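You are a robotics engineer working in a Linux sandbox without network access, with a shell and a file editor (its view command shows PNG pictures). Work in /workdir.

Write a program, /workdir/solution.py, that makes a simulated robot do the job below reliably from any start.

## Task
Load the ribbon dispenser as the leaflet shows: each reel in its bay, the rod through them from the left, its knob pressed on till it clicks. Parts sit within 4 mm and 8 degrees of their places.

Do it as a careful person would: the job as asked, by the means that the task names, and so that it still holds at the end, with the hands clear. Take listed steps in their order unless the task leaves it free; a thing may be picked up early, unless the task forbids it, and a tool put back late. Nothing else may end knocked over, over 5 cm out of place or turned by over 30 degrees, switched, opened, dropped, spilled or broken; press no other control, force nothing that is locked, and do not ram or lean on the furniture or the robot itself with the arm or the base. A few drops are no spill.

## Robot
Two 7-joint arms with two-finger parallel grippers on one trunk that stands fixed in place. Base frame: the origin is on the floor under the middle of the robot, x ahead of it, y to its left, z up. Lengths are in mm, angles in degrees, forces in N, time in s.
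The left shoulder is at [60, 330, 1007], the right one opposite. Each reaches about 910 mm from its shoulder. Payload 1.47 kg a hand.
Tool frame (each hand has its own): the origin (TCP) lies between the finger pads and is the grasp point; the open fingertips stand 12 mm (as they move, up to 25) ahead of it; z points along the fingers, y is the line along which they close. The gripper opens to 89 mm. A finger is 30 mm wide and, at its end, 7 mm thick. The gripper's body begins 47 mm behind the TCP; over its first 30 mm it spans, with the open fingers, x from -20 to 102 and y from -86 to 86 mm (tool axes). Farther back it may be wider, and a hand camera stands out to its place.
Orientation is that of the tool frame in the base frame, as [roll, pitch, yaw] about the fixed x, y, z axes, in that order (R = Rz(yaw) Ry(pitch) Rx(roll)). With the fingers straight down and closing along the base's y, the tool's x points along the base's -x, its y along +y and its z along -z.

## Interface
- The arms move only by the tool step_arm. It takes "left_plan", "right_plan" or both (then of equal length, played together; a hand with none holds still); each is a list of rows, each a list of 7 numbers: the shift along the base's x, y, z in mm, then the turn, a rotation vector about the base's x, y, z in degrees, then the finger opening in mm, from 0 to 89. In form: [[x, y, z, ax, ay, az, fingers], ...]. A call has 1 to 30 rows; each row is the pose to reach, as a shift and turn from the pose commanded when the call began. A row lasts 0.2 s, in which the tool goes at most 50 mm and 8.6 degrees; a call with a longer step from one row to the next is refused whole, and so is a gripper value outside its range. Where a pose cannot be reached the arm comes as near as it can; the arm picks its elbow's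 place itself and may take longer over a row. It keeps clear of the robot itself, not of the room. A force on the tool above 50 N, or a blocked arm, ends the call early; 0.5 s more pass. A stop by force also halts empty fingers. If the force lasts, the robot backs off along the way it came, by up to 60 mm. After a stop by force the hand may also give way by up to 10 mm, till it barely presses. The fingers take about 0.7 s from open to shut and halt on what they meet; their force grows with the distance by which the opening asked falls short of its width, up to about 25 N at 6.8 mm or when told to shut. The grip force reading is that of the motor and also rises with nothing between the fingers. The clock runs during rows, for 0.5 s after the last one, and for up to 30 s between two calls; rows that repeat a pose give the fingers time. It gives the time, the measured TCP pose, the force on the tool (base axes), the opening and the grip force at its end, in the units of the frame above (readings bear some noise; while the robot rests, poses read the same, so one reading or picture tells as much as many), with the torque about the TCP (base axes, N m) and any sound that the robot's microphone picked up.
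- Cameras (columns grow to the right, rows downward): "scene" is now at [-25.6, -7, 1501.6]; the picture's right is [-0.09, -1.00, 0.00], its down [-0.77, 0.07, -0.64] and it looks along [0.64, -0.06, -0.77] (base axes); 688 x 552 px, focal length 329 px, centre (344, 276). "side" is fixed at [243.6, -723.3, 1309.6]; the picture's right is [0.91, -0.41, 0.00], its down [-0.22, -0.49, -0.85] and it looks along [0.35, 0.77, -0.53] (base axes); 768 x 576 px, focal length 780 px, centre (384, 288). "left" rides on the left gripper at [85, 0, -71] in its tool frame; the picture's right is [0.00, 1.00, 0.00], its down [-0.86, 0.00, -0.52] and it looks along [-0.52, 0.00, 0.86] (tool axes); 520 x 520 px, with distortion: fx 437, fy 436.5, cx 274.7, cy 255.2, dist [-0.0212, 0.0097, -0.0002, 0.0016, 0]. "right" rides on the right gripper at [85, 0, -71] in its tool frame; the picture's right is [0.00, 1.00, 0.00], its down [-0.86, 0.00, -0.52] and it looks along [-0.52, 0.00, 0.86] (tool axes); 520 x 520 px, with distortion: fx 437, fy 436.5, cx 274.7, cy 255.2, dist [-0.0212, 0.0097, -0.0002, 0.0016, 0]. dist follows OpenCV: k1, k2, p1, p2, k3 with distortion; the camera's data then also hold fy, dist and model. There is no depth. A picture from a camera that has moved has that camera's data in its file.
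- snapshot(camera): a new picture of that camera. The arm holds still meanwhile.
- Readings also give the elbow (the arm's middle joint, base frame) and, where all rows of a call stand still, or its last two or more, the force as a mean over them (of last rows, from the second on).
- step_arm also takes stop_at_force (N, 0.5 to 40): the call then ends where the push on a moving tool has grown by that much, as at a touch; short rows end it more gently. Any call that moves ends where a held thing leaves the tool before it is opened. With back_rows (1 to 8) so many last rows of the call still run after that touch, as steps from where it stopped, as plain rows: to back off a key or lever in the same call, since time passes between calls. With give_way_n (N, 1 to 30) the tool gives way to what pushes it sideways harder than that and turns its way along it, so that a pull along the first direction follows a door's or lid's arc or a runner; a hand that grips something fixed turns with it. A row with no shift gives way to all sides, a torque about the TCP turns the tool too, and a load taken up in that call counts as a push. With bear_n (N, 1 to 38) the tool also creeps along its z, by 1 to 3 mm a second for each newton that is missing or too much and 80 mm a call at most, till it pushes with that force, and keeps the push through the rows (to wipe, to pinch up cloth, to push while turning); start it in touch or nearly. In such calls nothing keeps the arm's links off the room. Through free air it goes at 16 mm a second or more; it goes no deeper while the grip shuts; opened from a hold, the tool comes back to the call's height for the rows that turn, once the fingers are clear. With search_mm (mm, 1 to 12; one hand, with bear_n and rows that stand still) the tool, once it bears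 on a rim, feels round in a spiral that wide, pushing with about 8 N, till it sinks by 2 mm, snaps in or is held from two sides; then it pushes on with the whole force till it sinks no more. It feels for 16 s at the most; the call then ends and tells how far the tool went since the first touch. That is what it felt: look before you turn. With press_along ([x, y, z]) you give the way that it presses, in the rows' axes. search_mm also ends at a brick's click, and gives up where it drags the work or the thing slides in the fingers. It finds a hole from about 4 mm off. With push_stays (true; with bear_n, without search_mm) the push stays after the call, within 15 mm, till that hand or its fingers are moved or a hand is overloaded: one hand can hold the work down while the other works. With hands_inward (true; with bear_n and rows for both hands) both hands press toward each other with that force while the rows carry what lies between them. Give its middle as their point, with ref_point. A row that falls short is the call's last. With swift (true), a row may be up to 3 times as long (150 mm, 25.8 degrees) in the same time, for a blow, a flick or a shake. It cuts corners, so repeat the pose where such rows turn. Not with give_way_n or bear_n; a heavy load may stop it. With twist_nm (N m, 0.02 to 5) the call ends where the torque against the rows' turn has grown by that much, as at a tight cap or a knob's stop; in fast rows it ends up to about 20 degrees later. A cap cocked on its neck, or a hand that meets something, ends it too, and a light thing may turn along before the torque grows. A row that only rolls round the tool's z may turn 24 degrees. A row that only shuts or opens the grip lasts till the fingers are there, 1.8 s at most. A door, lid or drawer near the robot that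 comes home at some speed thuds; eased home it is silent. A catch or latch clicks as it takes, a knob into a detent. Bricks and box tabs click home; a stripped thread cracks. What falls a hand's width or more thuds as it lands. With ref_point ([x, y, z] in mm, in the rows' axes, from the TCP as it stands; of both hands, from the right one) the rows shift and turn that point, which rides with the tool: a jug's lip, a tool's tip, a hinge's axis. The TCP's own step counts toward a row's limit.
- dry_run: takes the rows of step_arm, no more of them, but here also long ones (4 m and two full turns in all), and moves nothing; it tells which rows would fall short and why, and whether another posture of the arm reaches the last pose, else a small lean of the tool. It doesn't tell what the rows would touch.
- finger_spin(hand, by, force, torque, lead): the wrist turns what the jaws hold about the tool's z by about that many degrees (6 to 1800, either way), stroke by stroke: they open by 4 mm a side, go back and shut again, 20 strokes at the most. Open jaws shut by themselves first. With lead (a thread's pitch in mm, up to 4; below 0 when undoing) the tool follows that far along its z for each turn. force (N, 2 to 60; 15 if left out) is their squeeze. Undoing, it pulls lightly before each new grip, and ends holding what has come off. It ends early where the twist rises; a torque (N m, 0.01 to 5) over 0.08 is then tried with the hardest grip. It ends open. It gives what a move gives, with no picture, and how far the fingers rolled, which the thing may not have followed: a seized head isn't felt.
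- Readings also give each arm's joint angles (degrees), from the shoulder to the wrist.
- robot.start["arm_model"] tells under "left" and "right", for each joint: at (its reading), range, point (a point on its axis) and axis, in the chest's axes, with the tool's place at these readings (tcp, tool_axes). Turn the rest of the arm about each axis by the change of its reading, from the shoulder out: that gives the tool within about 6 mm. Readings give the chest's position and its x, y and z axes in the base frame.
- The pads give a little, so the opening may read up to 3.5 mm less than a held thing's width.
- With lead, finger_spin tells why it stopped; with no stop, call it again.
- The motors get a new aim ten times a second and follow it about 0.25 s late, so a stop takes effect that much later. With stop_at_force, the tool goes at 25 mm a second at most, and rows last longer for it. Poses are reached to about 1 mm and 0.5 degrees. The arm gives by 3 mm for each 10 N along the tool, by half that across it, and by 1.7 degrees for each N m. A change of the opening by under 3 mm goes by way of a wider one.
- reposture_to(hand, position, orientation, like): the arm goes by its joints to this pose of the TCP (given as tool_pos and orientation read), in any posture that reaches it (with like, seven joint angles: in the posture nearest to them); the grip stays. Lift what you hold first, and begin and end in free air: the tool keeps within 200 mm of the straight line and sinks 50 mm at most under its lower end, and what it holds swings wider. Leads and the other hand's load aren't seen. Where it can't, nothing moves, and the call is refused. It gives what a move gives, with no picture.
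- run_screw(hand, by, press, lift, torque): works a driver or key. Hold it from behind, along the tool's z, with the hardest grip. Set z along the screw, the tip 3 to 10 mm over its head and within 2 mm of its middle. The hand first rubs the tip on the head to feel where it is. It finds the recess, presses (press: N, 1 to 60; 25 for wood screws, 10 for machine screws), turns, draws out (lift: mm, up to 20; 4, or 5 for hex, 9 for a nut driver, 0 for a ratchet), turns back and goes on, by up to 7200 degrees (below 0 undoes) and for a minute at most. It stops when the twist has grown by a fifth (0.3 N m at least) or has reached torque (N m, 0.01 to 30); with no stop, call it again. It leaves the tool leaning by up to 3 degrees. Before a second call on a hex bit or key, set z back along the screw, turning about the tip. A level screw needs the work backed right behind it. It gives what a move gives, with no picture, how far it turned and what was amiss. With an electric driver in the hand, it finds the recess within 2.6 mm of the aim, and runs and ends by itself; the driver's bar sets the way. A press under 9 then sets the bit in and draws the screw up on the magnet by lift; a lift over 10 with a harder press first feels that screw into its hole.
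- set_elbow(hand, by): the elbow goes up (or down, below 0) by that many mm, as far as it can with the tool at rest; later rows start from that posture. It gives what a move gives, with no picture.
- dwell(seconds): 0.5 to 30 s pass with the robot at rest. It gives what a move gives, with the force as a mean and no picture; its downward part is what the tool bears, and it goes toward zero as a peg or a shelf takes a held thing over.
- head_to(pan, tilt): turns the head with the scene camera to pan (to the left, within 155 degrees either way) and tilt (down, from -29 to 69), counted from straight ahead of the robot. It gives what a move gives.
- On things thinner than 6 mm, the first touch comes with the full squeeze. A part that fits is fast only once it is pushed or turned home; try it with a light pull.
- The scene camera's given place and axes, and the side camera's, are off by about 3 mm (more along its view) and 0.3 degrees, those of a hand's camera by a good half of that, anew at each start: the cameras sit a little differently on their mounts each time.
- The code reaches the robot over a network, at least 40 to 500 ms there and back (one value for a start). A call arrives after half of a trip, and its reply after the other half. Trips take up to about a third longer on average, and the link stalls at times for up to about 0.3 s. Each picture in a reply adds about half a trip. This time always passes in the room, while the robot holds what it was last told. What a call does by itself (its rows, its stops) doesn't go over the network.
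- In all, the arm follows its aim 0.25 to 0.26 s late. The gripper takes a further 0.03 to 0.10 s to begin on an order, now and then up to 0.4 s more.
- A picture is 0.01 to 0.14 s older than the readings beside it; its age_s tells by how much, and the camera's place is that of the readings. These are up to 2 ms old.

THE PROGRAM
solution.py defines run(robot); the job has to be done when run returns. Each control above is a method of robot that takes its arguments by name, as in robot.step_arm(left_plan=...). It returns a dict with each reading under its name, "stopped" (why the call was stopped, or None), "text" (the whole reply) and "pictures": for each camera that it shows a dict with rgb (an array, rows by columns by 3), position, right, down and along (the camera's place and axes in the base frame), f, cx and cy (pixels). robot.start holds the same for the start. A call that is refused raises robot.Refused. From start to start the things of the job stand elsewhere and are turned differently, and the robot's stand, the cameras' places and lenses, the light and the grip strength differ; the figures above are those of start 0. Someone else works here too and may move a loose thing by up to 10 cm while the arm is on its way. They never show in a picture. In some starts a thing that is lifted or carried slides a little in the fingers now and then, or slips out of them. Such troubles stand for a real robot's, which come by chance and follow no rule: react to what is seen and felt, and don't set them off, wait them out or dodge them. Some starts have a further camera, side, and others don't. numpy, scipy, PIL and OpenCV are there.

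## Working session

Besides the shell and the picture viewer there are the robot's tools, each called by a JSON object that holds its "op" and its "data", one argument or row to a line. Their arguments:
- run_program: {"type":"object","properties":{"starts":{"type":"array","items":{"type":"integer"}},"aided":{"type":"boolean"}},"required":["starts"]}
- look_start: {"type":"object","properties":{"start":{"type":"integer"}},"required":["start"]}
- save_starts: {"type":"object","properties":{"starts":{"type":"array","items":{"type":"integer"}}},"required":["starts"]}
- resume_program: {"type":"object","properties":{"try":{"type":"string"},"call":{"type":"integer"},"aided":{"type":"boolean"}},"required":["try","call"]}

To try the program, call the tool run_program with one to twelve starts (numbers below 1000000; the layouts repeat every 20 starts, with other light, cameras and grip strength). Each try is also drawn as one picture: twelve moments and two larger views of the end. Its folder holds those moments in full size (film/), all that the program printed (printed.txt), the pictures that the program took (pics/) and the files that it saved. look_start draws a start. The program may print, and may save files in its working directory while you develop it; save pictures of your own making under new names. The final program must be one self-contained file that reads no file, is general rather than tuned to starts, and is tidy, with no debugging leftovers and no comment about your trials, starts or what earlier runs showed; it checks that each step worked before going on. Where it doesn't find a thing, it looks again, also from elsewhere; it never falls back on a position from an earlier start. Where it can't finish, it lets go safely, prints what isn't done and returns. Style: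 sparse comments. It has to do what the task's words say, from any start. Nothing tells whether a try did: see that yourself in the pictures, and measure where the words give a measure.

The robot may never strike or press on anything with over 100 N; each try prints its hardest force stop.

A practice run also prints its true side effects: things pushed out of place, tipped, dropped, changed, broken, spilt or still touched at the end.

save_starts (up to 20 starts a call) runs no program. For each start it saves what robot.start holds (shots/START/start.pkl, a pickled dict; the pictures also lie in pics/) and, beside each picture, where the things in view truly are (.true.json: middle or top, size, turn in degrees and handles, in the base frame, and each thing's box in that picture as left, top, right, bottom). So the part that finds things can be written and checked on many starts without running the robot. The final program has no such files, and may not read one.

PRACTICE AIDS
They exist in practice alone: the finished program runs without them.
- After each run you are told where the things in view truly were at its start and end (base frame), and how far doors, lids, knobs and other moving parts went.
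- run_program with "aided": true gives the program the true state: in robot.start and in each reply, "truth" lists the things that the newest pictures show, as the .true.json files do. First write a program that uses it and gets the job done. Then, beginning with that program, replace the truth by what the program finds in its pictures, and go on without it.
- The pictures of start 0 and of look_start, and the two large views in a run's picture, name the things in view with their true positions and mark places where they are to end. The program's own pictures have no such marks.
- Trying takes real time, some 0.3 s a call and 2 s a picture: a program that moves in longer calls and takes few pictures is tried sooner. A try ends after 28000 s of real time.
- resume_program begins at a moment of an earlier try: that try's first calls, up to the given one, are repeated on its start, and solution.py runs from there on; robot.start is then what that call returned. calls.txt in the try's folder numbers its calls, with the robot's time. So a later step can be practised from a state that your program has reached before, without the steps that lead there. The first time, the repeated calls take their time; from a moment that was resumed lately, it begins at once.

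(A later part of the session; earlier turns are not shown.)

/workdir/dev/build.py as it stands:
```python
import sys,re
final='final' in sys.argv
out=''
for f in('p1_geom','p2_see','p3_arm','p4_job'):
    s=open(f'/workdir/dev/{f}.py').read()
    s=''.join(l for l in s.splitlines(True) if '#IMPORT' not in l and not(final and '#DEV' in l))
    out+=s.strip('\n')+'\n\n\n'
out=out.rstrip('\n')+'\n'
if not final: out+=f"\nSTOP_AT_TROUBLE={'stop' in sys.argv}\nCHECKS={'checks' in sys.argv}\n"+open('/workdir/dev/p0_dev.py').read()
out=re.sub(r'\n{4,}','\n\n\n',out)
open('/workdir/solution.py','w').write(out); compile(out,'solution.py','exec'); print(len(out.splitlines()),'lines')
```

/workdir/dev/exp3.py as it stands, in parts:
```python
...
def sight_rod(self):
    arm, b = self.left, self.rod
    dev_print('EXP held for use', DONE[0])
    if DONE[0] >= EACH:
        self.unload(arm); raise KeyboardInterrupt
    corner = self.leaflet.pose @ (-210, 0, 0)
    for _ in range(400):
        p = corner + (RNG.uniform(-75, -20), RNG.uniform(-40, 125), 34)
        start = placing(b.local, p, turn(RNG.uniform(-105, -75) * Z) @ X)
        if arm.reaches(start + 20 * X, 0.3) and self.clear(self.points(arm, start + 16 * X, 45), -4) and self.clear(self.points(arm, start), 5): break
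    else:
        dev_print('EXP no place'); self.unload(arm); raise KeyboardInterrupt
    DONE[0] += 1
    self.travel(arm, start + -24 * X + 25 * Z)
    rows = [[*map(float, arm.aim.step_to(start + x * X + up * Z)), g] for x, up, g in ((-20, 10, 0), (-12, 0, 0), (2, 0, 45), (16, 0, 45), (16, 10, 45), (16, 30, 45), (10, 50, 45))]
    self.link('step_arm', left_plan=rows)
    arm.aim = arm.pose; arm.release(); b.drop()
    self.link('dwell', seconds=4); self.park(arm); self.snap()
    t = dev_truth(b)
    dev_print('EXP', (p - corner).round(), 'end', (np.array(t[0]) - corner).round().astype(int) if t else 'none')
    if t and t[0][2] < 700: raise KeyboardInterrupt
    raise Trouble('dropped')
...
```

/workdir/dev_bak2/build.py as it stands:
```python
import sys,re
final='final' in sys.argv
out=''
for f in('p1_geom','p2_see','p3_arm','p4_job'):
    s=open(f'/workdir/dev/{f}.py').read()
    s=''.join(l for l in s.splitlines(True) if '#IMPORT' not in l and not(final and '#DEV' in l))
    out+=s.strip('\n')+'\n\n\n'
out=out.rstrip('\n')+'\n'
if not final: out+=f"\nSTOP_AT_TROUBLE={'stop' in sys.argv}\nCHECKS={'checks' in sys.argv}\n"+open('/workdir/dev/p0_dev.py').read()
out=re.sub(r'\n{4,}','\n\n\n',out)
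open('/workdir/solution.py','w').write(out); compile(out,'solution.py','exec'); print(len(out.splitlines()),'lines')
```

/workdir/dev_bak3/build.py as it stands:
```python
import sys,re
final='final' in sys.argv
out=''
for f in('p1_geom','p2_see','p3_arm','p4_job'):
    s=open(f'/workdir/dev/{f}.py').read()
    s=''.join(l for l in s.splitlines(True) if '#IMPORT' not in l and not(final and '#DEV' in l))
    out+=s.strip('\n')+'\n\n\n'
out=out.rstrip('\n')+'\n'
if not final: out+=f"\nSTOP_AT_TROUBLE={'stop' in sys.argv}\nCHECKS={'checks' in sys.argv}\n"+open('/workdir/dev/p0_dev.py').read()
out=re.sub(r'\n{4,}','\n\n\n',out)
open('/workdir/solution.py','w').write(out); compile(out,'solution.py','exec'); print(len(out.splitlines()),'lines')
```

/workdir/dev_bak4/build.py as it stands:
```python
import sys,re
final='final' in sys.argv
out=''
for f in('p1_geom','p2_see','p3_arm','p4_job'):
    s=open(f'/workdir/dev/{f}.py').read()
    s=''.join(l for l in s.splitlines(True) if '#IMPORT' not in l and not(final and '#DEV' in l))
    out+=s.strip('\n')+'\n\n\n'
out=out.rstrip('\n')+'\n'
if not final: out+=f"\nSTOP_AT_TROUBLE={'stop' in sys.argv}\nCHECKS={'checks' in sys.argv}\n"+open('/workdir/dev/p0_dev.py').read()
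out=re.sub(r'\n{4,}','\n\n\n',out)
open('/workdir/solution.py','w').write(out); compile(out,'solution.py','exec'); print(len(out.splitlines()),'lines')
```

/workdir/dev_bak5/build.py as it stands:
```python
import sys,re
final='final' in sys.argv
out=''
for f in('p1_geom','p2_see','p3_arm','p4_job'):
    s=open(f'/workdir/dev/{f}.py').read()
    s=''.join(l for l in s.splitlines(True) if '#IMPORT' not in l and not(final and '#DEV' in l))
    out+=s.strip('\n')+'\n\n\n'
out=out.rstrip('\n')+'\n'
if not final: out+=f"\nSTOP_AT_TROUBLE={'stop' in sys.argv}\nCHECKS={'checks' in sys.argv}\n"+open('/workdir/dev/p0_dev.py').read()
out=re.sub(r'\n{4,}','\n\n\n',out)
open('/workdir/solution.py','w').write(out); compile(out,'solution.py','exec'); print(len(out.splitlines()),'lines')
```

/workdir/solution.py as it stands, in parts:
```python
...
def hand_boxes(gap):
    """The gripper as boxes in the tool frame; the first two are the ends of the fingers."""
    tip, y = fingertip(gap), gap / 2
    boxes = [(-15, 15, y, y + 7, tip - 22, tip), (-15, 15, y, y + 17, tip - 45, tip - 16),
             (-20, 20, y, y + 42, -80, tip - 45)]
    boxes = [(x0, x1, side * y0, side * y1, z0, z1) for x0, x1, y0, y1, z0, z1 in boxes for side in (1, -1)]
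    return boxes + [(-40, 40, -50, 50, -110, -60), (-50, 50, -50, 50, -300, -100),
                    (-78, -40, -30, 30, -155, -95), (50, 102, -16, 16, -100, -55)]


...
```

```bash
cd /workdir; sed -i 's/RNG.uniform(-75, -20), RNG.uniform(-40, 125)/RNG.uniform(-90, -45), RNG.uniform(-30, 90)/' dev/exp3.py; python dev/exp3.py 4
```

```text
1630 lines
```

{"op": "run_program", "data": {
  "starts": [1,2,4,11,15,17],
  "aided": true
}}

```text
start 1: the program ran to its end; ended at 850 s after 296 calls; force stops 0; side effects: none; picture: runs/029_start1/film.png
truly, at the start (base frame, mm): ribbon dispenser stand middle [538.0, 12.0, 774.0], turned 77.0 degrees; satin ribbon reel middle [536.0, -290.0, 777.0], turned -169.0 degrees; satin ribbon reel middle [468.0, -303.0, 777.0], turned -169.0 degrees; satin ribbon reel middle [592.0, -279.0, 777.0], turned -169.0 degrees; dispenser rod middle [476.0, 249.0, 766.0], turned -60.0 degrees; rod knob middle [528.0, 202.0, 764.0], turned 85.0 degrees; rod rest middle [504.0, 244.0, 753.0], turned -93.0 degrees; spool cradle middle [524.0, -292.0, 752.0], turned 11.0 degrees; leaflet middle [734.0, 26.0, 873.0], turned -87.0 degrees; letter peg middle [425.0, 480.0, 767.0], turned -90.0 degrees; letter peg middle [480.0, 480.0, 767.0], turned -90.0 degrees; letter peg middle [370.0, 480.0, 767.0], turned -90.0 degrees; letter rack middle [425.0, 480.0, 750.0], turned -90.0 degrees
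truly, at the end (base frame, mm): ribbon dispenser stand middle [534.0, -41.0, 774.0], turned -90.0 degrees; satin ribbon reel middle [536.0, -290.0, 777.0], turned -169.0 degrees; satin ribbon reel middle [468.0, -303.0, 777.0], turned -169.0 degrees; satin ribbon reel middle [592.0, -279.0, 777.0], turned -169.0 degrees; dispenser rod middle [616.0, 226.0, 748.0], turned -46.0 degrees; rod knob middle [528.0, 201.0, 764.0], turned 177.0 degrees; letter peg middle [370.0, 480.0, 767.0], turned -90.0 degrees; letter peg middle [425.0, 480.0, 767.0], turned -90.0 degrees; letter rack middle [425.0, 480.0, 750.0], turned -90.0 degrees; letter peg middle [480.0, 480.0, 767.0], turned -90.0 degrees; spool cradle middle [524.0, -292.0, 752.0], turned 11.0 degrees; peg holder middle [425.0, 665.0, 758.0], turned -90.0 degrees; rod rest middle [504.0, 244.0, 753.0], turned -93.0 degrees; stamp handle middle [525.0, 665.0, 790.0], turned -90.0 degrees; handle rest middle [525.0, 665.0, 749.0], turned -90.0 degrees

start 2: the program ran to its end; ended at 677 s after 252 calls; force stops 0; side effects: none; picture: runs/029_start2/film.png
truly, at the start (base frame, mm): ribbon dispenser stand middle [617.0, 5.0, 774.0], turned -74.0 degrees; satin ribbon reel middle [596.0, -266.0, 777.0], turned 157.0 degrees; satin ribbon reel middle [533.0, -239.0, 777.0], turned 157.0 degrees; satin ribbon reel middle [648.0, -289.0, 777.0], turned 157.0 degrees; dispenser rod middle [555.0, 210.0, 766.0], turned -67.0 degrees; rod knob middle [600.0, 156.0, 764.0], turned 78.0 degrees; rod rest middle [582.0, 201.0, 753.0], turned -100.0 degrees; letter peg middle [475.0, 480.0, 767.0], turned -90.0 degrees; letter peg middle [420.0, 480.0, 767.0], turned -90.0 degrees;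 letter peg middle [530.0, 480.0, 767.0], turned -90.0 degrees; letter rack middle [475.0, 480.0, 750.0], turned -90.0 degrees
truly, at the end (base frame, mm): ribbon dispenser stand middle [617.0, 5.0, 774.0], turned -74.0 degrees; satin ribbon reel middle [596.0, -266.0, 777.0], turned 157.0 degrees; satin ribbon reel middle [533.0, -239.0, 777.0], turned 157.0 degrees; satin ribbon reel middle [648.0, -289.0, 777.0], turned 157.0 degrees; dispenser rod middle [515.0, -53.0, 748.0], turned 16.0 degrees; rod knob middle [601.0, 156.0, 764.0], turned 170.0 degrees; letter peg middle [420.0, 480.0, 767.0], turned -90.0 degrees; letter peg middle [475.0, 480.0, 767.0], turned -90.0 degrees; letter rack middle [475.0, 480.0, 750.0], turned -90.0 degrees; letter peg middle [530.0, 480.0, 767.0], turned -90.0 degrees; peg holder middle [475.0, 665.0, 758.0], turned -90.0 degrees; spool cradle middle [585.0, -262.0, 752.0], turned -23.0 degrees; stamp handle middle [575.0, 665.0, 790.0], turned -90.0 degrees; handle rest middle [575.0, 665.0, 749.0], turned -90.0 degrees; rod rest middle [582.0, 201.0, 753.0], turned -100.0 degrees

start 4: the program ran to its end; ended at 1146 s after 379 calls; force stops 0; side effects: dispenser rod on the floor; picture: runs/029_start4/film.png
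truly, at the start (base frame, mm): ribbon dispenser stand middle [637.0, -80.0, 774.0], turned -31.0 degrees; satin ribbon reel middle [632.0, -266.0, 777.0], turned 176.0 degrees; satin ribbon reel middle [563.0, -261.0, 777.0], turned 176.0 degrees; satin ribbon reel middle [689.0, -269.0, 777.0], turned 176.0 degrees; dispenser rod middle [622.0, 261.0, 766.0], turned -67.0 degrees; rod knob middle [668.0, 208.0, 764.0], turned 77.0 degrees; rod rest middle [649.0, 253.0, 753.0], turned -100.0 degrees; letter peg middle [470.0, 480.0, 767.0], turned -90.0 degrees; letter peg middle [525.0, 480.0, 767.0], turned -90.0 degrees
truly, at the end (base frame, mm): ribbon dispenser stand middle [622.0, -2.0, 774.0], turned -89.0 degrees; satin ribbon reel middle [632.0, -266.0, 777.0], turned 176.0 degrees; satin ribbon reel middle [563.0, -261.0, 777.0], turned 176.0 degrees; satin ribbon reel middle [689.0, -269.0, 777.0], turned 176.0 degrees; dispenser rod middle [457.0, 296.0, 8.0], turned -40.0 degrees; rod knob middle [667.0, 208.0, 764.0], turned 170.0 degrees; letter peg middle [470.0, 480.0, 767.0], turned -90.0 degrees; letter peg middle [525.0, 480.0, 767.0], turned -90.0 degrees; letter rack middle [525.0, 480.0, 750.0], turned -90.0 degrees; letter peg middle [580.0, 480.0, 767.0], turned -90.0 degrees; peg holder middle [525.0, 665.0, 758.0], turned -90.0 degrees; spool cradle middle [620.0, -265.0, 752.0], turned -4.0 degrees; stamp handle middle [625.0, 665.0, 790.0], turned -90.0 degrees; rod rest middle [649.0, 253.0, 753.0], turned -100.0 degrees

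start 11: the program ran to its end; ended at 748 s after 283 calls; force stops 0; side effects: none; picture: runs/029_start11/film.png
truly, at the start (base frame, mm): ribbon dispenser stand middle [575.0, -163.0, 774.0], turned -32.0 degrees; satin ribbon reel middle [585.0, -344.0, 777.0], turned 175.0 degrees; satin ribbon reel middle [516.0, -338.0, 777.0], turned 175.0 degrees; satin ribbon reel middle [642.0, -349.0, 777.0], turned 175.0 degrees; dispenser rod middle [558.0, 178.0, 766.0], turned -56.0 degrees; rod knob middle [613.0, 134.0, 764.0], turned 89.0 degrees; rod rest middle [586.0, 175.0, 753.0], turned -89.0 degrees
truly, at the end (base frame, mm): ribbon dispenser stand middle [577.0, -61.0, 774.0], turned -90.0 degrees; satin ribbon reel middle [585.0, -344.0, 777.0], turned 175.0 degrees; satin ribbon reel middle [516.0, -338.0, 777.0], turned 175.0 degrees; satin ribbon reel middle [642.0, -349.0, 777.0], turned 175.0 degrees; dispenser rod middle [708.0, 219.0, 748.0], turned -4.0 degrees; rod knob middle [614.0, 134.0, 764.0], turned -179.0 degrees; letter peg middle [420.0, 430.0, 767.0], turned -90.0 degrees; letter peg middle [475.0, 430.0, 767.0], turned -90.0 degrees; letter rack middle [475.0, 430.0, 750.0], turned -90.0 degrees; letter peg middle [530.0, 430.0, 767.0], turned -90.0 degrees; peg holder middle [475.0, 615.0, 758.0], turned -90.0 degrees; spool cradle middle [573.0, -343.0, 752.0], turned -5.0 degrees; stamp handle middle [575.0, 615.0, 790.0], turned -90.0 degrees; handle rest middle [575.0, 615.0, 749.0], turned -90.0 degrees; rod rest middle [587.0, 175.0, 753.0], turned -89.0 degrees

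start 15: the program ran to its end; ended at 1085 s after 445 calls; force stops 0; side effects: none; picture: runs/029_start15/film.png
truly, at the start (base frame, mm): ribbon dispenser stand middle [592.0, -157.0, 774.0], turned 121.0 degrees; satin ribbon reel middle [598.0, -328.0, 777.0], turned -169.0 degrees; satin ribbon reel middle [530.0, -342.0, 777.0], turned -169.0 degrees; satin ribbon reel middle [654.0, -317.0, 777.0], turned -169.0 degrees; dispenser rod middle [534.0, 192.0, 766.0], turned -74.0 degrees; rod knob middle [572.0, 134.0, 764.0], turned 70.0 degrees; rod rest middle [559.0, 180.0, 753.0], turned -107.0 degrees; spool cradle middle [586.0, -330.0, 752.0], turned 11.0 degrees; leaflet middle [794.0, -95.0, 873.0], turned -90.0 degrees; letter peg middle [475.0, 430.0, 767.0], turned -90.0 degrees
truly, at the end (base frame, mm): ribbon dispenser stand middle [573.0, -67.0, 774.0], turned -90.0 degrees; satin ribbon reel middle [598.0, -328.0, 777.0], turned -169.0 degrees; satin ribbon reel middle [530.0, -342.0, 777.0], turned -169.0 degrees; satin ribbon reel middle [654.0, -317.0, 777.0], turned -169.0 degrees; dispenser rod middle [730.0, 215.0, 748.0], turned 31.0 degrees; rod knob middle [572.0, 135.0, 764.0], turned 163.0 degrees; letter peg middle [420.0, 430.0, 767.0], turned -90.0 degrees; letter peg middle [475.0, 430.0, 767.0], turned -90.0 degrees; letter rack middle [475.0, 430.0, 750.0], turned -90.0 degrees; letter peg middle [530.0, 430.0, 767.0], turned -90.0 degrees; peg holder middle [475.0, 615.0, 758.0], turned -90.0 degrees; stamp handle middle [575.0, 615.0, 790.0], turned -90.0 degrees; spool cradle middle [586.0, -330.0, 752.0], turned 11.0 degrees; handle rest middle [575.0, 615.0, 749.0], turned -90.0 degrees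; rod rest middle [558.0, 181.0, 753.0], turned -107.0 degrees

start 17: the program ran to its end; ended at 813 s after 291 calls; force stops 0; side effects: none; picture: runs/029_start17/film.png
truly, at the start (base frame, mm): ribbon dispenser stand middle [574.0, -118.0, 774.0], turned -44.0 degrees; satin ribbon reel middle [583.0, -342.0, 777.0], turned 149.0 degrees; satin ribbon reel middle [524.0, -307.0, 777.0], turned 149.0 degrees; satin ribbon reel middle [632.0, -372.0, 777.0], turned 149.0 degrees; dispenser rod middle [549.0, 189.0, 766.0], turned -55.0 degrees; rod knob middle [604.0, 147.0, 764.0], turned 90.0 degrees; rod rest middle [577.0, 187.0, 753.0], turned -88.0 degrees; spool cradle middle [573.0, -336.0, 752.0], turned -31.0 degrees; letter peg middle [420.0, 430.0, 767.0], turned -90.0 degrees; letter peg middle [475.0, 430.0, 767.0], turned -90.0 degrees; letter peg middle [530.0, 430.0, 767.0], turned -90.0 degrees; letter rack middle [475.0, 430.0, 750.0], turned -90.0 degrees; leaflet middle [794.0, -95.0, 873.0], turned -90.0 degrees
truly, at the end (base frame, mm): ribbon dispenser stand middle [570.0, -72.0, 774.0], turned -90.0 degrees; satin ribbon reel middle [583.0, -342.0, 777.0], turned 149.0 degrees; satin ribbon reel middle [524.0, -307.0, 777.0], turned 149.0 degrees; satin ribbon reel middle [632.0, -372.0, 777.0], turned 149.0 degrees; dispenser rod middle [682.0, 156.0, 748.0], turned 99.0 degrees; rod knob middle [605.0, 146.0, 764.0], turned -178.0 degrees; letter peg middle [420.0, 430.0, 767.0], turned -90.0 degrees; letter peg middle [475.0, 430.0, 767.0], turned -90.0 degrees; letter rack middle [475.0, 430.0, 750.0], turned -90.0 degrees; letter peg middle [530.0, 430.0, 767.0], turned -90.0 degrees; peg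 holder middle [475.0, 615.0, 758.0], turned -90.0 degrees; spool cradle middle [573.0, -336.0, 752.0], turned -31.0 degrees; stamp handle middle [575.0, 615.0, 790.0], turned -90.0 degrees; handle rest middle [575.0, 615.0, 749.0], turned -90.0 degrees; rod rest middle [577.0, 187.0, 753.0], turned -88.0 degrees
```

```bash
cd /workdir; cp dev_bak5/final_v1.py solution.py; for r in runs/029*; do echo == $r; grep -E "^(EXP|TROUBLE)" $r/log.txt | sed 's/TROUBLE //;s/EXP //;s/Hold(x=//;s/, span.*)//;s/ of the fingers//;s/take left rod/L/;s/held for use/OK/' | tr '\n' ';'; echo; done
```

```text
== runs/029_start1
the stand is not where it was;take right stand None False;L 0 False;OK 0;[-66.  58.  34.] end [-59  -3  12];dropped;L 0 True;OK 1;[-86.  44.  34.] end [-61 -18  12];dropped;L 0 True;OK 2;[-81.  33.  34.] end [-92 -29  41];dropped;L 62 False;L 0 False;OK 3;[-55.  80.  34.] end [-5 -8  8];dropped;the rod is not where it was;the rod cannot be gripped as planned;the rod cannot be gripped as planned;no hand can grip the rod;the rod is not where it was;
== runs/029_start11
take right stand None False;L 0 False;OK 0;[-84.  82.  34.] end [-77  21  12];dropped;L 0 True;OK 1;[-55. -30.  34.] end [-52 -96   8];dropped;L 62 False;L 0 False;OK 2;[-72.  46.  34.] end [-62 -24   8];dropped;L 112 False;L 0 False;OK 3;[-50.  80.  34.] end [-52  16   8];dropped;L 112 False;L 0 False;OK 4;
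== runs/029_start15
take right stand None False;L 0 False;OK 0;[-71.  43.  34.] end [-64 -23   8];dropped;L 0 False;L 0 False;the rod slipped out;L 0 False;OK 1;[-81.   1.  34.] end [-33 -76   8];dropped;L 112 False;L 0 False;OK 2;[-63.  68.  34.] end [-67   4   8];dropped;the rod is not where it was;L 62 False;L 0 False;the rod slipped out;L 0 False;the rod slipped out;L 62 False;L 0 False;OK 3;[-57.  19.  34.] end [-56 -43   8];dropped;L 0 False;L 0 False;OK 4;
== runs/029_start17
take right stand None False;L 0 False;OK 0;[-50. -14.  34.] end [-46 -78   8];dropped;L 62 False;L 0 False;OK 1;[-59.  65.  34.] end [-14 -21   8];dropped;L 112 True;L 0 False;OK 2;[-64.  72.  34.] end [-11 -13   8];dropped;L 112 True;L 0 False;OK 3;[-56.  41.  34.] end [-45 -23   8];dropped;L 0 True;OK 4;
== runs/029_start2
L 0 False;OK 0;[-77.  53.  34.] end [-12 -19   8];dropped;the left hand met something on its way down;L 0 False;L 0 False;OK 1;[-72.  76.  34.] end [-68  14  12];dropped;L 0 True;OK 2;[-50.  -5.  34.] end [-30 -70   8];dropped;L 0 True;OK 3;[-55. -21.  34.] end [-47 -86   8];dropped;L 62 False;L 0 False;OK 4;
== runs/029_start4
take right stand None False;L 0 False;OK 0;[-66.  84.  34.] end [-2 13  8];dropped;L 0 True;L 0 False;OK 1;[-51.  80.  34.] end [-11   1   8];dropped;L 0 True;OK 2;[-55.   1.  34.] end [-56 -79   8];dropped;the rod is not where it was;L 62 False;the rod slipped out;L 62 False;the rod slipped out;no hand can grip the rod;the rod was not found;the left arm was stopped on its way;
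```

```bash
cd /workdir; f(){ grep -n "$2" runs/029_start$1/log.txt | head -1 | cut -d: -f1; }; n=$(f 2 "met something on its way"); sed -n "$((n-6)),$((n))p" runs/029_start2/log.txt | cut -c1-220; echo; n=$(f 4 "was stopped on its way"); sed -n "$((n-3)),$((n))p" runs/029_start4/log.txt | cut -c1-330; echo;  grep -E "^(search|track|pick) rod|TROUBLE|EXP" runs/029_start4/log.txt | tail -24 | cut -c1-150; echo; grep -E "^(search|track|pick) rod|TROUBLE" runs/029_start1/log.txt | tail -22 | cut -c1-130
```

```text
  75 197.4 left n5 [ 79.2  -7.2  -0.3  -0.    0.  -15.   89. ]  -> [690.5, 191.3, 888.0] F [0.4, -0.08, 0.06] gap 88.6 J [  11   76 -128]  
  77 None snapshot left {'taken': ''} cpu 46
track rod [716.42 209.09 748.85] yaw -114.87 pitch -4.89 match [0.54]  ([688.0, 151.0, 748.0], -40.0, 93)
track knob [600.05 155.86 759.69] yaw 80.54 pitch 0.67 match [0.]  ([601.0, 156.0, 764.0], 171.0, 90)
  78 214.8 left n20 [ 40.6  49.  -34.7 -23.8  20.1  29.5  44. ]  -> [728.6, 239.3, 853.1] F [-0.17, 0.68, 0.48] gap 43.4 J [  16   24 -114]  
  79 215.8 left n8 [  1.    0.3 -39.4   0.    0.    0.   44. ] 6 -> [728.5, 239.3, 853.2] F [-0.1, -0.5, 0.2] gap 43.4 J [  16   24 -114]  
TROUBLE the left hand met something on its way down

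  374 None snapshot left {'taken': ''} cpu 376
track rod [752.86  11.18 747.31] yaw 86.75 pitch -3.42 match [0.]  ([457.0, 296.0, 8.0], -40.0, 93)
  375 1125.1 left n30 [ 255.5  -31.2   53.6    7.4   14.4 -135.8   89. ]  -> [241.1, 119.4, 944.3] F [0.8, -0.1, 0.4] gap 88.8 J [ 142  155 -176]  
TROUBLE the left arm was stopped on its way

pick rod [712.41 143.06 751.41] yaw -101.93 pitch -3.03 match [0.56 0.53]  ([699.0, 81.0, 748.0], -17.0, 93)
EXP take left rod Hold(x=62, span=20, width=8, by_ends=False) False
track rod [712.49 142.55 803.4 ] yaw -101.86 pitch -3.12 match [0.42] ('local', array([60.92, -0.18, 15.5 ]), array([-57.22,   0.14,   3.02])) ([699.0
TROUBLE the rod slipped out of the fingers
track rod [586.43 123.22 790.14] yaw 105.54 pitch 3.08 match [0.06]  ([457.0, 296.0, 8.0], -40.0, 93)
track rod [585.82 123.9  792.  ] yaw 103.43 pitch 0.00 match [0.]  ([457.0, 296.0, 8.0], -40.0, 93)
track rod [585.82 123.9  792.  ] yaw 103.43 pitch 0.00 match [0.]  ([457.0, 296.0, 8.0], -40.0, 93)
track rod [585.82 123.9  792.  ] yaw 103.43 pitch 0.00 match [0.]  ([457.0, 296.0, 8.0], -40.0, 93)
track rod [585.82 123.9  792.  ] yaw 103.43 pitch 0.00 match [0.]  ([457.0, 296.0, 8.0], -40.0, 93)
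track rod [585.9  123.1  791.53] yaw 102.62 pitch 2.24 match [0.04]  ([457.0, 296.0, 8.0], -40.0, 93)
search rod [742.84  69.8  754.31] yaw -85.57 pitch -5.08 match [0.42]  ([457.0, 296.0, 8.0], -40.0, 93)
track rod [749.92  63.58 748.2 ] yaw -88.32 pitch -4.02 match [0.49]  ([457.0, 296.0, 8.0], -40.0, 93)
TROUBLE no hand can grip the rod
search rod [752.86  11.18 747.31] yaw 86.75 pitch -3.42 match [0.42]  ([457.0, 296.0, 8.0], -40.0, 93)
track rod [757.14  18.26 735.66] yaw 89.24 pitch -2.62 match [0.]  ([457.0, 296.0, 8.0], -40.0, 93)
track rod [752.86  11.18 747.31] yaw 86.75 pitch -3.42 match [0.]  ([457.0, 296.0, 8.0], -40.0, 93)
track rod [752.86  11.18 747.31] yaw 86.75 pitch -3.42 match [0.]  ([457.0, 296.0, 8.0], -40.0, 93)
TROUBLE the rod was not found
track rod [755.22  10.67 749.21] yaw 89.23 pitch -1.42 match [0.31]  ([457.0, 296.0, 8.0], -40.0, 93)
track rod [752.86  11.18 747.31] yaw 86.75 pitch -3.42 match [0.]  ([457.0, 296.0, 8.0], -40.0, 93)
track rod [752.86  11.18 747.31] yaw 86.75 pitch -3.42 match [0.]  ([457.0, 296.0, 8.0], -40.0, 93)
track rod [752.86  11.18 747.31] yaw 86.75 pitch -3.42 match [0.]  ([457.0, 296.0, 8.0], -40.0, 93)
track rod [752.86  11.18 747.31] yaw 86.75 pitch -3.42 match [0.]  ([457.0, 296.0, 8.0], -40.0, 93)
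TROUBLE the left arm was stopped on its way

track rod [576.88 313.38 795.1 ] yaw -101.92 pitch -2.85 match [0.03]  ([616.0, 226.0, 748.0], -46.0, 93)
search rod [669.74 268.67 745.79] yaw -138.30 pitch -4.23 match [0.58]  ([616.0, 226.0, 748.0], -46.0, 93)
track rod [664.24 267.09 750.94] yaw -137.78 pitch -2.80 match [0.48]  ([616.0, 226.0, 748.0], -46.0, 93)
search rod [663.73 266.3  751.98] yaw -138.84 pitch -2.05 match [0.58]  ([616.0, 226.0, 748.0], -46.0, 93)
track rod [659.01 264.44 753.91] yaw -138.76 pitch -7.79 match [0.62]  ([616.0, 226.0, 748.0], -46.0, 93)
track rod [652.92 257.36 701.53] yaw -138.75 pitch -8.13 match [0.]  ([616.0, 226.0, 748.0], -46.0, 93)
TROUBLE the rod is not where it was
track rod [664.67 267.21 750.3 ] yaw -138.92 pitch -2.44 match [0.57]  ([616.0, 226.0, 748.0], -46.0, 93)
track rod [664.22 268.01 751.5 ] yaw -138.75 pitch -4.01 match [0.59]  ([616.0, 226.0, 748.0], -46.0, 93)
pick rod [664.13 267.82 751.4 ] yaw -138.77 pitch -5.39 match [0.55 0.38]  ([616.0, 226.0, 748.0], -46.0, 93)
TROUBLE the rod cannot be gripped as planned
track rod [664.51 266.86 750.7 ] yaw -138.86 pitch -1.89 match [0.58]  ([616.0, 226.0, 748.0], -46.0, 93)
track rod [664.07 267.87 752.27] yaw -138.88 pitch -4.17 match [0.61]  ([616.0, 226.0, 748.0], -46.0, 93)
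track rod [664.07 267.87 752.29] yaw -138.88 pitch -4.17 match [0.61]  ([616.0, 226.0, 748.0], -46.0, 93)
pick rod [664.07 267.87 752.29] yaw -138.88 pitch -4.17 match [0.61 0.23]  ([616.0, 226.0, 748.0], -46.0, 93)
TROUBLE the rod cannot be gripped as planned
track rod [664.49 267.23 750.66] yaw -138.90 pitch -2.42 match [0.57]  ([616.0, 226.0, 748.0], -46.0, 93)
TROUBLE no hand can grip the rod
search rod [664.28 266.92 751.13] yaw -138.90 pitch -1.72 match [0.54]  ([616.0, 226.0, 748.0], -46.0, 93)
track rod [660.37 265.24 753.18] yaw -138.65 pitch -7.32 match [0.54]  ([616.0, 226.0, 748.0], -46.0, 93)
track rod [659.91 264.86 754.49] yaw -138.63 pitch -8.29 match [0.]  ([616.0, 226.0, 748.0], -46.0, 93)
TROUBLE the rod is not where it was
```

```bash
cd /workdir; python dev/build.py final; diff dev_bak5/final_v1.py solution.py; awk 'length>120' solution.py | wc -l; grep -n -i -E "dev_|#DEV|open\(|truth|pickle" solution.py; python -m pyflakes solution.py 2>&1 | head; mkdir -p dev_bak6; cp dev/p*.py dev_bak6/; cp solution.py dev_bak6/final_v2.py; md5sum solution.py
```

```text
1559 lines
283c283
<     holds = Hold(0, 11, 22, False), Hold(62, 20, 8, False)
---
>     holds = Hold(0, 11, 22, False), Hold(62, 20, 8, False), Hold(112, 12, 8, False)
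844c844
<     def clear(self, points, margin, but=()):
---
>     def clear(self, points, margin, but=(), caution=1.0):
847,849c847,849
<                 near = body.pose.inv() @ points
<                 near = near[size(near) < size(body.shape.corners).max() + margin + body.berth]
<                 if len(near) and body.shape.distance(near) < margin + body.berth:
---
>                 near, needed = body.pose.inv() @ points, margin + caution * body.berth
>                 near = near[size(near) < size(body.shape.corners).max() + needed]
>                 if len(near) and body.shape.distance(near) < needed:
1028a1029
>         pose.p[2] = max(pose.p[2], TABLE + SHAFT + 1)
1033,1034c1034,1036
<         for yaw, tilt in lattice(yaws, range(-30, 61, 10)):
<             R = tool(yaw, tilt)
---
>         leans = (0, -12, 12) if body.cramped and lying and not by_ends else (0,)
>         for yaw, tilt, lean in lattice(yaws, range(-30, 61, 10), leans):
>             R = turn(lean * pose.axis) @ tool(yaw, tilt)
1042c1044,1045
<             worth = covered - 0.01 * np.abs(across) - 0.004 * abs(tilt - body.tilt) - 0.003 * np.abs(deep - 8)
---
>             awkward = 0.004 * abs(tilt - body.tilt) + 0.02 * abs(lean)
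>             worth = covered - awkward - 0.01 * np.abs(across) - 0.003 * np.abs(deep - 8)
1053c1056
<         housing = pose @ opened[opened[:, 2] < -50]
---
>         housing, caution = pose @ opened[opened[:, 2] < -50], 0.2 if body.cramped else 1
1055c1058
<                 and all(self.clear(pose @ points, margin, [body]) for points in (shut, opened)))
---
>                 and all(self.clear(pose @ points, margin, [body], caution) for points in (shut, opened)))
1223,1225c1226,1229
<         relays = [(arm, hold, resorts[arm][n]) for n in range(5) for hold in body.holds for arm in resorts]
<         likely = sorted(direct + relays[:8], key=lambda way: len(self.tried) > 1 and way[1] == body.holds[0])
<         for ways, body.cramped in itertools.product((likely, relays[8:]), (False, True)):
---
>         good, poor = ([(arm, hold, resorts[arm][n]) for n in kinds for hold in body.holds for arm in resorts]
>                       for kinds in ((0, 1), (2, 3, 4)))
>         likely = sorted(direct + good, key=lambda way: len(self.tried) > 1 and way[1] == body.holds[0])
>         for ways, body.cramped in itertools.product((likely, poor), (False, True)):
0
python3.13: No module named pyflakes
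a8091bfd268e6eea5d35a663e3cbca89  solution.py
```

{"op": "run_program", "data": {
  "starts": [3000,3001,3002,3003,3004,3005,3006,3007,3008,3009]
}}

```text
start 3000: the program ran to its end; ended at 809 s after 362 calls; force stops 0; side effects: dispenser knob on the floor; picture: runs/030_start3000/film.png
truly, at the start (base frame, mm): ribbon dispenser stand middle [578.0, -90.0, 774.0], turned -67.0 degrees; satin ribbon reel middle [588.0, -284.0, 777.0], turned -146.0 degrees; satin ribbon reel middle [531.0, -323.0, 777.0], turned -146.0 degrees; satin ribbon reel middle [635.0, -252.0, 777.0], turned -146.0 degrees; dispenser rod middle [549.0, 133.0, 766.0], turned -70.0 degrees; rod knob middle [592.0, 78.0, 764.0], turned 75.0 degrees; spool cradle middle [578.0, -291.0, 752.0], turned 34.0 degrees; leaflet middle [794.0, -145.0, 873.0], turned -90.0 degrees; rod rest middle [575.0, 123.0, 753.0], turned -103.0 degrees; letter peg middle [420.0, 380.0, 767.0], turned -90.0 degrees; letter peg middle [475.0, 380.0, 767.0], turned -90.0 degrees; letter rack middle [475.0, 380.0, 750.0], turned -90.0 degrees; letter peg middle [530.0, 380.0, 767.0], turned -90.0 degrees
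truly, at the end (base frame, mm): ribbon dispenser stand middle [554.0, -92.0, 774.0], turned -90.0 degrees; satin ribbon reel middle [554.0, -58.0, 789.0], turned 0.0 degrees; satin ribbon reel middle [554.0, -89.0, 789.0], turned 0.0 degrees; satin ribbon reel middle [554.0, -123.0, 789.0], turned 0.0 degrees; dispenser rod middle [554.0, -89.0, 791.0], turned 0.0 degrees; rod knob middle [274.0, -313.0, 11.0], turned 150.0 degrees; letter peg middle [420.0, 380.0, 767.0], turned -90.0 degrees; letter peg middle [475.0, 380.0, 767.0], turned -90.0 degrees; letter rack middle [475.0, 380.0, 750.0], turned -90.0 degrees; letter peg middle [530.0, 380.0, 767.0], turned -90.0 degrees; peg holder middle [475.0, 565.0, 758.0], turned -90.0 degrees; stamp handle middle [575.0, 565.0, 790.0], turned -90.0 degrees; handle rest middle [575.0, 565.0, 749.0], turned -90.0 degrees; spool cradle middle [578.0, -291.0, 752.0], turned 34.0 degrees; letter peg middle [420.0, 750.0, 767.0], turned -90.0 degrees; letter peg middle [475.0, 750.0, 767.0], turned -90.0 degrees
While pressing the knob on: the knob slipped out of the fingers.
While pressing the knob on: the knob was not found.
While pressing the knob on: the knob was not found.
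While pressing the knob on: the knob was not found.
Stopped, since the knob was not found. Not done: pressing the knob on.

start 3001: the program ran to its end; ended at 549 s after 272 calls; force stops 0; side effects: none; picture: runs/030_start3001/film.png
truly, at the start (base frame, mm): ribbon dispenser stand middle [538.0, 12.0, 774.0], turned 77.0 degrees; satin ribbon reel middle [536.0, -290.0, 777.0], turned -169.0 degrees; satin ribbon reel middle [468.0, -303.0, 777.0], turned -169.0 degrees; satin ribbon reel middle [591.0, -279.0, 777.0], turned -169.0 degrees; dispenser rod middle [476.0, 249.0, 766.0], turned -60.0 degrees; rod knob middle [528.0, 202.0, 764.0], turned 85.0 degrees; rod rest middle [504.0, 244.0, 753.0], turned -93.0 degrees; spool cradle middle [524.0, -292.0, 752.0], turned 11.0 degrees
truly, at the end (base frame, mm): ribbon dispenser stand middle [525.0, 3.0, 774.0], turned -90.0 degrees; satin ribbon reel middle [525.0, 36.0, 789.0], turned 0.0 degrees; satin ribbon reel middle [525.0, 6.0, 789.0], turned 0.0 degrees; satin ribbon reel middle [525.0, -29.0, 789.0], turned 0.0 degrees; dispenser rod middle [525.0, 6.0, 791.0], turned 0.0 degrees; rod knob middle [525.0, -66.0, 791.0], turned 4.0 degrees; letter peg middle [370.0, 480.0, 767.0], turned -90.0 degrees; letter peg middle [425.0, 480.0, 767.0], turned -90.0 degrees; letter rack middle [425.0, 480.0, 750.0], turned -90.0 degrees; letter peg middle [480.0, 480.0, 767.0], turned -90.0 degrees; spool cradle middle [523.0, -290.0, 752.0], turned 11.0 degrees; peg holder middle [425.0, 665.0, 758.0], turned -90.0 degrees; rod rest middle [504.0, 244.0, 753.0], turned -93.0 degrees; stamp handle middle [525.0, 665.0, 790.0], turned -90.0 degrees; handle rest middle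 [525.0, 665.0, 749.0], turned -90.0 degrees
The dispenser is loaded.

start 3002: the program ran to its end; ended at 590 s after 304 calls; force stops 0; side effects: none; picture: runs/030_start3002/film.png
truly, at the start (base frame, mm): ribbon dispenser stand middle [617.0, 5.0, 774.0], turned -74.0 degrees; satin ribbon reel middle [596.0, -266.0, 777.0], turned 157.0 degrees; satin ribbon reel middle [533.0, -239.0, 777.0], turned 157.0 degrees; satin ribbon reel middle [648.0, -289.0, 777.0], turned 157.0 degrees; dispenser rod middle [555.0, 210.0, 766.0], turned -67.0 degrees; rod knob middle [600.0, 156.0, 764.0], turned 78.0 degrees; spool cradle middle [585.0, -262.0, 752.0], turned -23.0 degrees; rod rest middle [582.0, 201.0, 753.0], turned -100.0 degrees; letter peg middle [420.0, 480.0, 767.0], turned -90.0 degrees; letter peg middle [475.0, 480.0, 767.0], turned -90.0 degrees; leaflet middle [794.0, -45.0, 873.0], turned -90.0 degrees
truly, at the end (base frame, mm): ribbon dispenser stand middle [615.0, 6.0, 774.0], turned -73.0 degrees; satin ribbon reel middle [605.0, 38.0, 789.0], turned -163.0 degrees; satin ribbon reel middle [614.0, 9.0, 789.0], turned -163.0 degrees; satin ribbon reel middle [624.0, -24.0, 789.0], turned -163.0 degrees; dispenser rod middle [614.0, 9.0, 791.0], turned -163.0 degrees; rod knob middle [635.0, -60.0, 791.0], turned -163.0 degrees; letter peg middle [420.0, 480.0, 767.0], turned -90.0 degrees; letter peg middle [475.0, 480.0, 767.0], turned -90.0 degrees; letter rack middle [475.0, 480.0, 750.0], turned -90.0 degrees; letter peg middle [530.0, 480.0, 767.0], turned -90.0 degrees; peg holder middle [475.0, 665.0, 758.0], turned -90.0 degrees; spool cradle middle [585.0, -261.0, 752.0], turned -23.0 degrees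; stamp handle middle [575.0, 665.0, 790.0], turned -90.0 degrees; handle rest middle [575.0, 665.0, 749.0], turned -90.0 degrees; rod rest middle [582.0, 201.0, 753.0], turned -100.0 degrees
The dispenser is loaded.

start 3003: the program ran to its end; ended at 712 s after 309 calls; force stops 0; side effects: none; picture: runs/030_start3003/film.png
truly, at the start (base frame, mm): ribbon dispenser stand middle [702.0, 37.0, 774.0], turned 73.0 degrees; satin ribbon reel middle [679.0, -148.0, 777.0], turned -180.0 degrees; satin ribbon reel middle [610.0, -148.0, 777.0], turned -180.0 degrees; satin ribbon reel middle [736.0, -148.0, 777.0], turned -180.0 degrees; dispenser rod middle [667.0, 273.0, 766.0], turned -35.0 degrees; rod knob middle [734.0, 252.0, 764.0], turned 110.0 degrees
truly, at the end (base frame, mm): ribbon dispenser stand middle [636.0, -2.0, 774.0], turned -91.0 degrees; satin ribbon reel middle [636.0, 32.0, 789.0], turned -1.0 degrees; satin ribbon reel middle [636.0, 1.0, 789.0], turned -1.0 degrees; satin ribbon reel middle [635.0, -33.0, 789.0], turned -1.0 degrees; dispenser rod middle [636.0, 1.0, 791.0], turned -1.0 degrees; rod knob middle [635.0, -70.0, 791.0], turned 0.0 degrees; letter peg middle [520.0, 530.0, 767.0], turned -90.0 degrees; letter peg middle [575.0, 530.0, 767.0], turned -90.0 degrees; letter rack middle [575.0, 530.0, 750.0], turned -90.0 degrees; letter peg middle [630.0, 530.0, 767.0], turned -90.0 degrees
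The dispenser is loaded.

start 3004: the program ran to its end; ended at 788 s after 371 calls; force stops 0; side effects: none; picture: runs/030_start3004/film.png
truly, at the start (base frame, mm): ribbon dispenser stand middle [637.0, -80.0, 774.0], turned -31.0 degrees; satin ribbon reel middle [632.0, -266.0, 777.0], turned 176.0 degrees; satin ribbon reel middle [563.0, -261.0, 777.0], turned 176.0 degrees; satin ribbon reel middle [689.0, -269.0, 777.0], turned 176.0 degrees; dispenser rod middle [622.0, 261.0, 766.0], turned -67.0 degrees; rod knob middle [668.0, 208.0, 764.0], turned 77.0 degrees; rod rest middle [649.0, 253.0, 753.0], turned -100.0 degrees; letter peg middle [470.0, 480.0, 767.0], turned -90.0 degrees; letter peg middle [525.0, 480.0, 767.0], turned -90.0 degrees
truly, at the end (base frame, mm): ribbon dispenser stand middle [619.0, -3.0, 774.0], turned -89.0 degrees; satin ribbon reel middle [618.0, 32.0, 789.0], turned -179.0 degrees; satin ribbon reel middle [619.0, 2.0, 789.0], turned -179.0 degrees; satin ribbon reel middle [620.0, -33.0, 789.0], turned -179.0 degrees; dispenser rod middle [619.0, 2.0, 791.0], turned -179.0 degrees; rod knob middle [621.0, -69.0, 791.0], turned 1.0 degrees; letter peg middle [470.0, 480.0, 767.0], turned -90.0 degrees; letter peg middle [525.0, 480.0, 767.0], turned -90.0 degrees; letter rack middle [525.0, 480.0, 750.0], turned -90.0 degrees; letter peg middle [580.0, 480.0, 767.0], turned -90.0 degrees; peg holder middle [525.0, 665.0, 758.0], turned -90.0 degrees; spool cradle middle [620.0, -265.0, 752.0], turned -4.0 degrees; stamp handle middle [625.0, 665.0, 790.0], turned -90.0 degrees
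While pressing the knob on: the knob is not where it was.
The dispenser is loaded.

start 3005: the program ran to its end; ended at 589 s after 294 calls; force stops 0; side effects: none; picture: runs/030_start3005/film.png
truly, at the start (base frame, mm): ribbon dispenser stand middle [628.0, -166.0, 774.0], turned -122.0 degrees; satin ribbon reel middle [652.0, -305.0, 777.0], turned -180.0 degrees; satin ribbon reel middle [583.0, -305.0, 777.0], turned -180.0 degrees; satin ribbon reel middle [709.0, -305.0, 777.0], turned -180.0 degrees; dispenser rod middle [593.0, 96.0, 766.0], turned -46.0 degrees; rod knob middle [655.0, 63.0, 764.0], turned 99.0 degrees; spool cradle middle [640.0, -305.0, 752.0], turned 0.0 degrees; rod rest middle [621.0, 98.0, 753.0], turned -78.0 degrees; leaflet middle [844.0, -95.0, 873.0], turned -90.0 degrees
truly, at the end (base frame, mm): ribbon dispenser stand middle [584.0, -98.0, 774.0], turned -90.0 degrees; satin ribbon reel middle [584.0, -62.0, 789.0], turned 0.0 degrees; satin ribbon reel middle [584.0, -93.0, 789.0], turned -1.0 degrees; satin ribbon reel middle [584.0, -127.0, 789.0], turned 0.0 degrees; dispenser rod middle [584.0, -93.0, 791.0], turned 0.0 degrees; rod knob middle [583.0, -164.0, 791.0], turned 2.0 degrees; letter peg middle [470.0, 430.0, 767.0], turned -90.0 degrees; letter peg middle [525.0, 430.0, 767.0], turned -90.0 degrees; letter rack middle [525.0, 430.0, 750.0], turned -90.0 degrees; letter peg middle [580.0, 430.0, 767.0], turned -90.0 degrees; peg holder middle [525.0, 615.0, 758.0], turned -90.0 degrees; stamp handle middle [625.0, 615.0, 790.0], turned -90.0 degrees; spool cradle middle [640.0, -305.0, 752.0], turned 0.0 degrees; handle rest middle [625.0, 615.0, 749.0], turned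 -90.0 degrees
While setting the stand: the stand is not where it was.
The dispenser is loaded.

start 3006: the program ran to its end; ended at 1149 s after 492 calls; force stops 0; side effects: none; picture: runs/030_start3006/film.png
truly, at the start (base frame, mm): ribbon dispenser stand middle [639.0, -53.0, 774.0], turned 54.0 degrees; satin ribbon reel middle [636.0, -210.0, 777.0], turned -169.0 degrees; satin ribbon reel middle [569.0, -224.0, 777.0], turned -169.0 degrees; satin ribbon reel middle [692.0, -199.0, 777.0], turned -169.0 degrees; dispenser rod middle [601.0, 211.0, 766.0], turned -73.0 degrees; rod knob middle [641.0, 153.0, 764.0], turned 72.0 degrees; spool cradle middle [625.0, -213.0, 752.0], turned 11.0 degrees; letter peg middle [470.0, 430.0, 767.0], turned -90.0 degrees; rod rest middle [627.0, 200.0, 753.0], turned -106.0 degrees; letter peg middle [525.0, 430.0, 767.0], turned -90.0 degrees; letter rack middle [525.0, 430.0, 750.0], turned -90.0 degrees; letter peg middle [580.0, 430.0, 767.0], turned -90.0 degrees
truly, at the end (base frame, mm): ribbon dispenser stand middle [606.0, -21.0, 774.0], turned -89.0 degrees; satin ribbon reel middle [606.0, 13.0, 789.0], turned 1.0 degrees; satin ribbon reel middle [606.0, -18.0, 789.0], turned 1.0 degrees; satin ribbon reel middle [606.0, -52.0, 789.0], turned 1.0 degrees; dispenser rod middle [606.0, -18.0, 791.0], turned 1.0 degrees; rod knob middle [607.0, -89.0, 791.0], turned -179.0 degrees; letter peg middle [470.0, 430.0, 767.0], turned -90.0 degrees; letter peg middle [525.0, 430.0, 767.0], turned -90.0 degrees; letter rack middle [525.0, 430.0, 750.0], turned -90.0 degrees; letter peg middle [580.0, 430.0, 767.0], turned -90.0 degrees; peg holder middle [525.0, 615.0,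 758.0], turned -90.0 degrees; stamp handle middle [625.0, 615.0, 790.0], turned -90.0 degrees; handle rest middle [625.0, 615.0, 749.0], turned -90.0 degrees; spool cradle middle [625.0, -213.0, 752.0], turned 12.0 degrees
While pressing the knob on: the stand is not where it was.
While pressing the knob on: the stand is not where it was.
While pressing the knob on: the stand is not where it was.
While pressing the knob on: the stand is not where it was.
While pressing the knob on: the stand is not where it was.
The dispenser is loaded.

start 3007: the program ran to its end; ended at 625 s after 285 calls; force stops 0; side effects: none; picture: runs/030_start3007/film.png
truly, at the start (base frame, mm): ribbon dispenser stand middle [550.0, -21.0, 774.0], turned -172.0 degrees; satin ribbon reel middle [550.0, -319.0, 777.0], turned -179.0 degrees; satin ribbon reel middle [481.0, -321.0, 777.0], turned -179.0 degrees; satin ribbon reel middle [607.0, -318.0, 777.0], turned -179.0 degrees; dispenser rod middle [488.0, 196.0, 766.0], turned -73.0 degrees; rod knob middle [528.0, 138.0, 764.0], turned 71.0 degrees; rod rest middle [514.0, 184.0, 753.0], turned -106.0 degrees; spool cradle middle [538.0, -320.0, 752.0], turned 1.0 degrees; leaflet middle [744.0, -95.0, 873.0], turned -90.0 degrees; letter peg middle [370.0, 430.0, 767.0], turned -90.0 degrees; letter peg middle [425.0, 430.0, 767.0], turned -90.0 degrees
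truly, at the end (base frame, mm): ribbon dispenser stand middle [546.0, -46.0, 774.0], turned -90.0 degrees; satin ribbon reel middle [546.0, -12.0, 789.0], turned -7.0 degrees; satin ribbon reel middle [546.0, -42.0, 789.0], turned -4.0 degrees; satin ribbon reel middle [545.0, -76.0, 789.0], turned -5.0 degrees; dispenser rod middle [546.0, -42.0, 791.0], turned 0.0 degrees; rod knob middle [546.0, -114.0, 791.0], turned 0.0 degrees; letter peg middle [370.0, 430.0, 767.0], turned -90.0 degrees; letter peg middle [425.0, 430.0, 767.0], turned -90.0 degrees; letter rack middle [425.0, 430.0, 750.0], turned -90.0 degrees; letter peg middle [480.0, 430.0, 767.0], turned -90.0 degrees; peg holder middle [425.0, 615.0, 758.0], turned -90.0 degrees; stamp handle middle [525.0, 615.0, 790.0], turned -90.0 degrees; spool cradle middle [538.0, -319.0, 752.0], turned 1.0 degrees; handle rest middle [525.0, 615.0, 749.0], turned -90.0 degrees; rod rest middle [515.0, 184.0, 753.0], turned -106.0 degrees
The dispenser is loaded.

start 3008: the program ran to its end; ended at 706 s after 304 calls; force stops 0; side effects: none; picture: runs/030_start3008/film.png
truly, at the start (base frame, mm): ribbon dispenser stand middle [612.0, -64.0, 774.0], turned 166.0 degrees; satin ribbon reel middle [697.0, -242.0, 777.0], turned 174.0 degrees; satin ribbon reel middle [628.0, -235.0, 777.0], turned 174.0 degrees; satin ribbon reel middle [754.0, -248.0, 777.0], turned 174.0 degrees; dispenser rod middle [602.0, 211.0, 766.0], turned -70.0 degrees; rod knob middle [645.0, 156.0, 764.0], turned 75.0 degrees; rod rest middle [628.0, 202.0, 753.0], turned -102.0 degrees; spool cradle middle [685.0, -241.0, 752.0], turned -6.0 degrees; letter peg middle [470.0, 480.0, 767.0],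 turned -90.0 degrees; leaflet middle [819.0, 31.0, 873.0], turned -90.0 degrees; letter peg middle [525.0, 480.0, 767.0], turned -90.0 degrees; letter rack middle [525.0, 480.0, 750.0], turned -90.0 degrees; letter peg middle [580.0, 480.0, 767.0], turned -90.0 degrees
truly, at the end (base frame, mm): ribbon dispenser stand middle [611.0, -17.0, 774.0], turned -90.0 degrees; satin ribbon reel middle [611.0, 17.0, 789.0], turned 0.0 degrees; satin ribbon reel middle [611.0, -14.0, 789.0], turned 0.0 degrees; satin ribbon reel middle [611.0, -48.0, 789.0], turned 0.0 degrees; dispenser rod middle [611.0, -14.0, 791.0], turned 0.0 degrees; rod knob middle [611.0, -85.0, 791.0], turned 0.0 degrees; letter peg middle [470.0, 480.0, 767.0], turned -90.0 degrees; letter peg middle [525.0, 480.0, 767.0], turned -90.0 degrees; letter rack middle [525.0, 480.0, 750.0], turned -90.0 degrees; letter peg middle [580.0, 480.0, 767.0], turned -90.0 degrees; peg holder middle [525.0, 665.0, 758.0], turned -90.0 degrees; stamp handle middle [625.0, 665.0, 790.0], turned -90.0 degrees
The dispenser is loaded.

start 3009: the program ran to its end; ended at 595 s after 306 calls; force stops 0; side effects: none; picture: runs/030_start3009/film.png
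truly, at the start (base frame, mm): ribbon dispenser stand middle [596.0, -70.0, 774.0], turned -5.0 degrees; satin ribbon reel middle [600.0, -243.0, 777.0], turned -176.0 degrees; satin ribbon reel middle [531.0, -248.0, 777.0], turned -176.0 degrees; satin ribbon reel middle [657.0, -239.0, 777.0], turned -176.0 degrees; dispenser rod middle [577.0, 221.0, 766.0], turned -55.0 degrees; rod knob middle [633.0, 178.0, 764.0], turned 89.0 degrees; rod rest middle [606.0, 218.0, 753.0], turned -88.0 degrees; letter peg middle [475.0, 480.0, 767.0], turned -90.0 degrees; letter peg middle [530.0, 480.0, 767.0], turned -90.0 degrees; letter peg middle [420.0, 480.0, 767.0], turned -90.0 degrees; letter rack middle [475.0, 480.0, 750.0], turned -90.0 degrees; spool cradle middle [588.0, -244.0, 752.0], turned 4.0 degrees; leaflet middle [794.0, -45.0, 873.0], turned -90.0 degrees
truly, at the end (base frame, mm): ribbon dispenser stand middle [583.0, -55.0, 774.0], turned -90.0 degrees; satin ribbon reel middle [582.0, -21.0, 789.0], turned -180.0 degrees; satin ribbon reel middle [583.0, -51.0, 789.0], turned -180.0 degrees; satin ribbon reel middle [583.0, -86.0, 789.0], turned -180.0 degrees; dispenser rod middle [583.0, -51.0, 791.0], turned -180.0 degrees; rod knob middle [583.0, -122.0, 791.0], turned 0.0 degrees; letter peg middle [420.0, 480.0, 767.0], turned -90.0 degrees; letter peg middle [475.0, 480.0, 767.0], turned -90.0 degrees; letter rack middle [475.0, 480.0, 750.0], turned -90.0 degrees; letter peg middle [530.0, 480.0, 767.0], turned -90.0 degrees; peg holder middle [475.0, 665.0, 758.0], turned -90.0 degrees; stamp handle middle [575.0, 665.0, 790.0], turned -90.0 degrees; spool cradle middle [588.0, -243.0, 752.0], turned 4.0 degrees; handle rest middle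 [575.0, 665.0, 749.0], turned -90.0 degrees; rod rest middle [605.0, 218.0, 753.0], turned -88.0 degrees
The dispenser is loaded.
```

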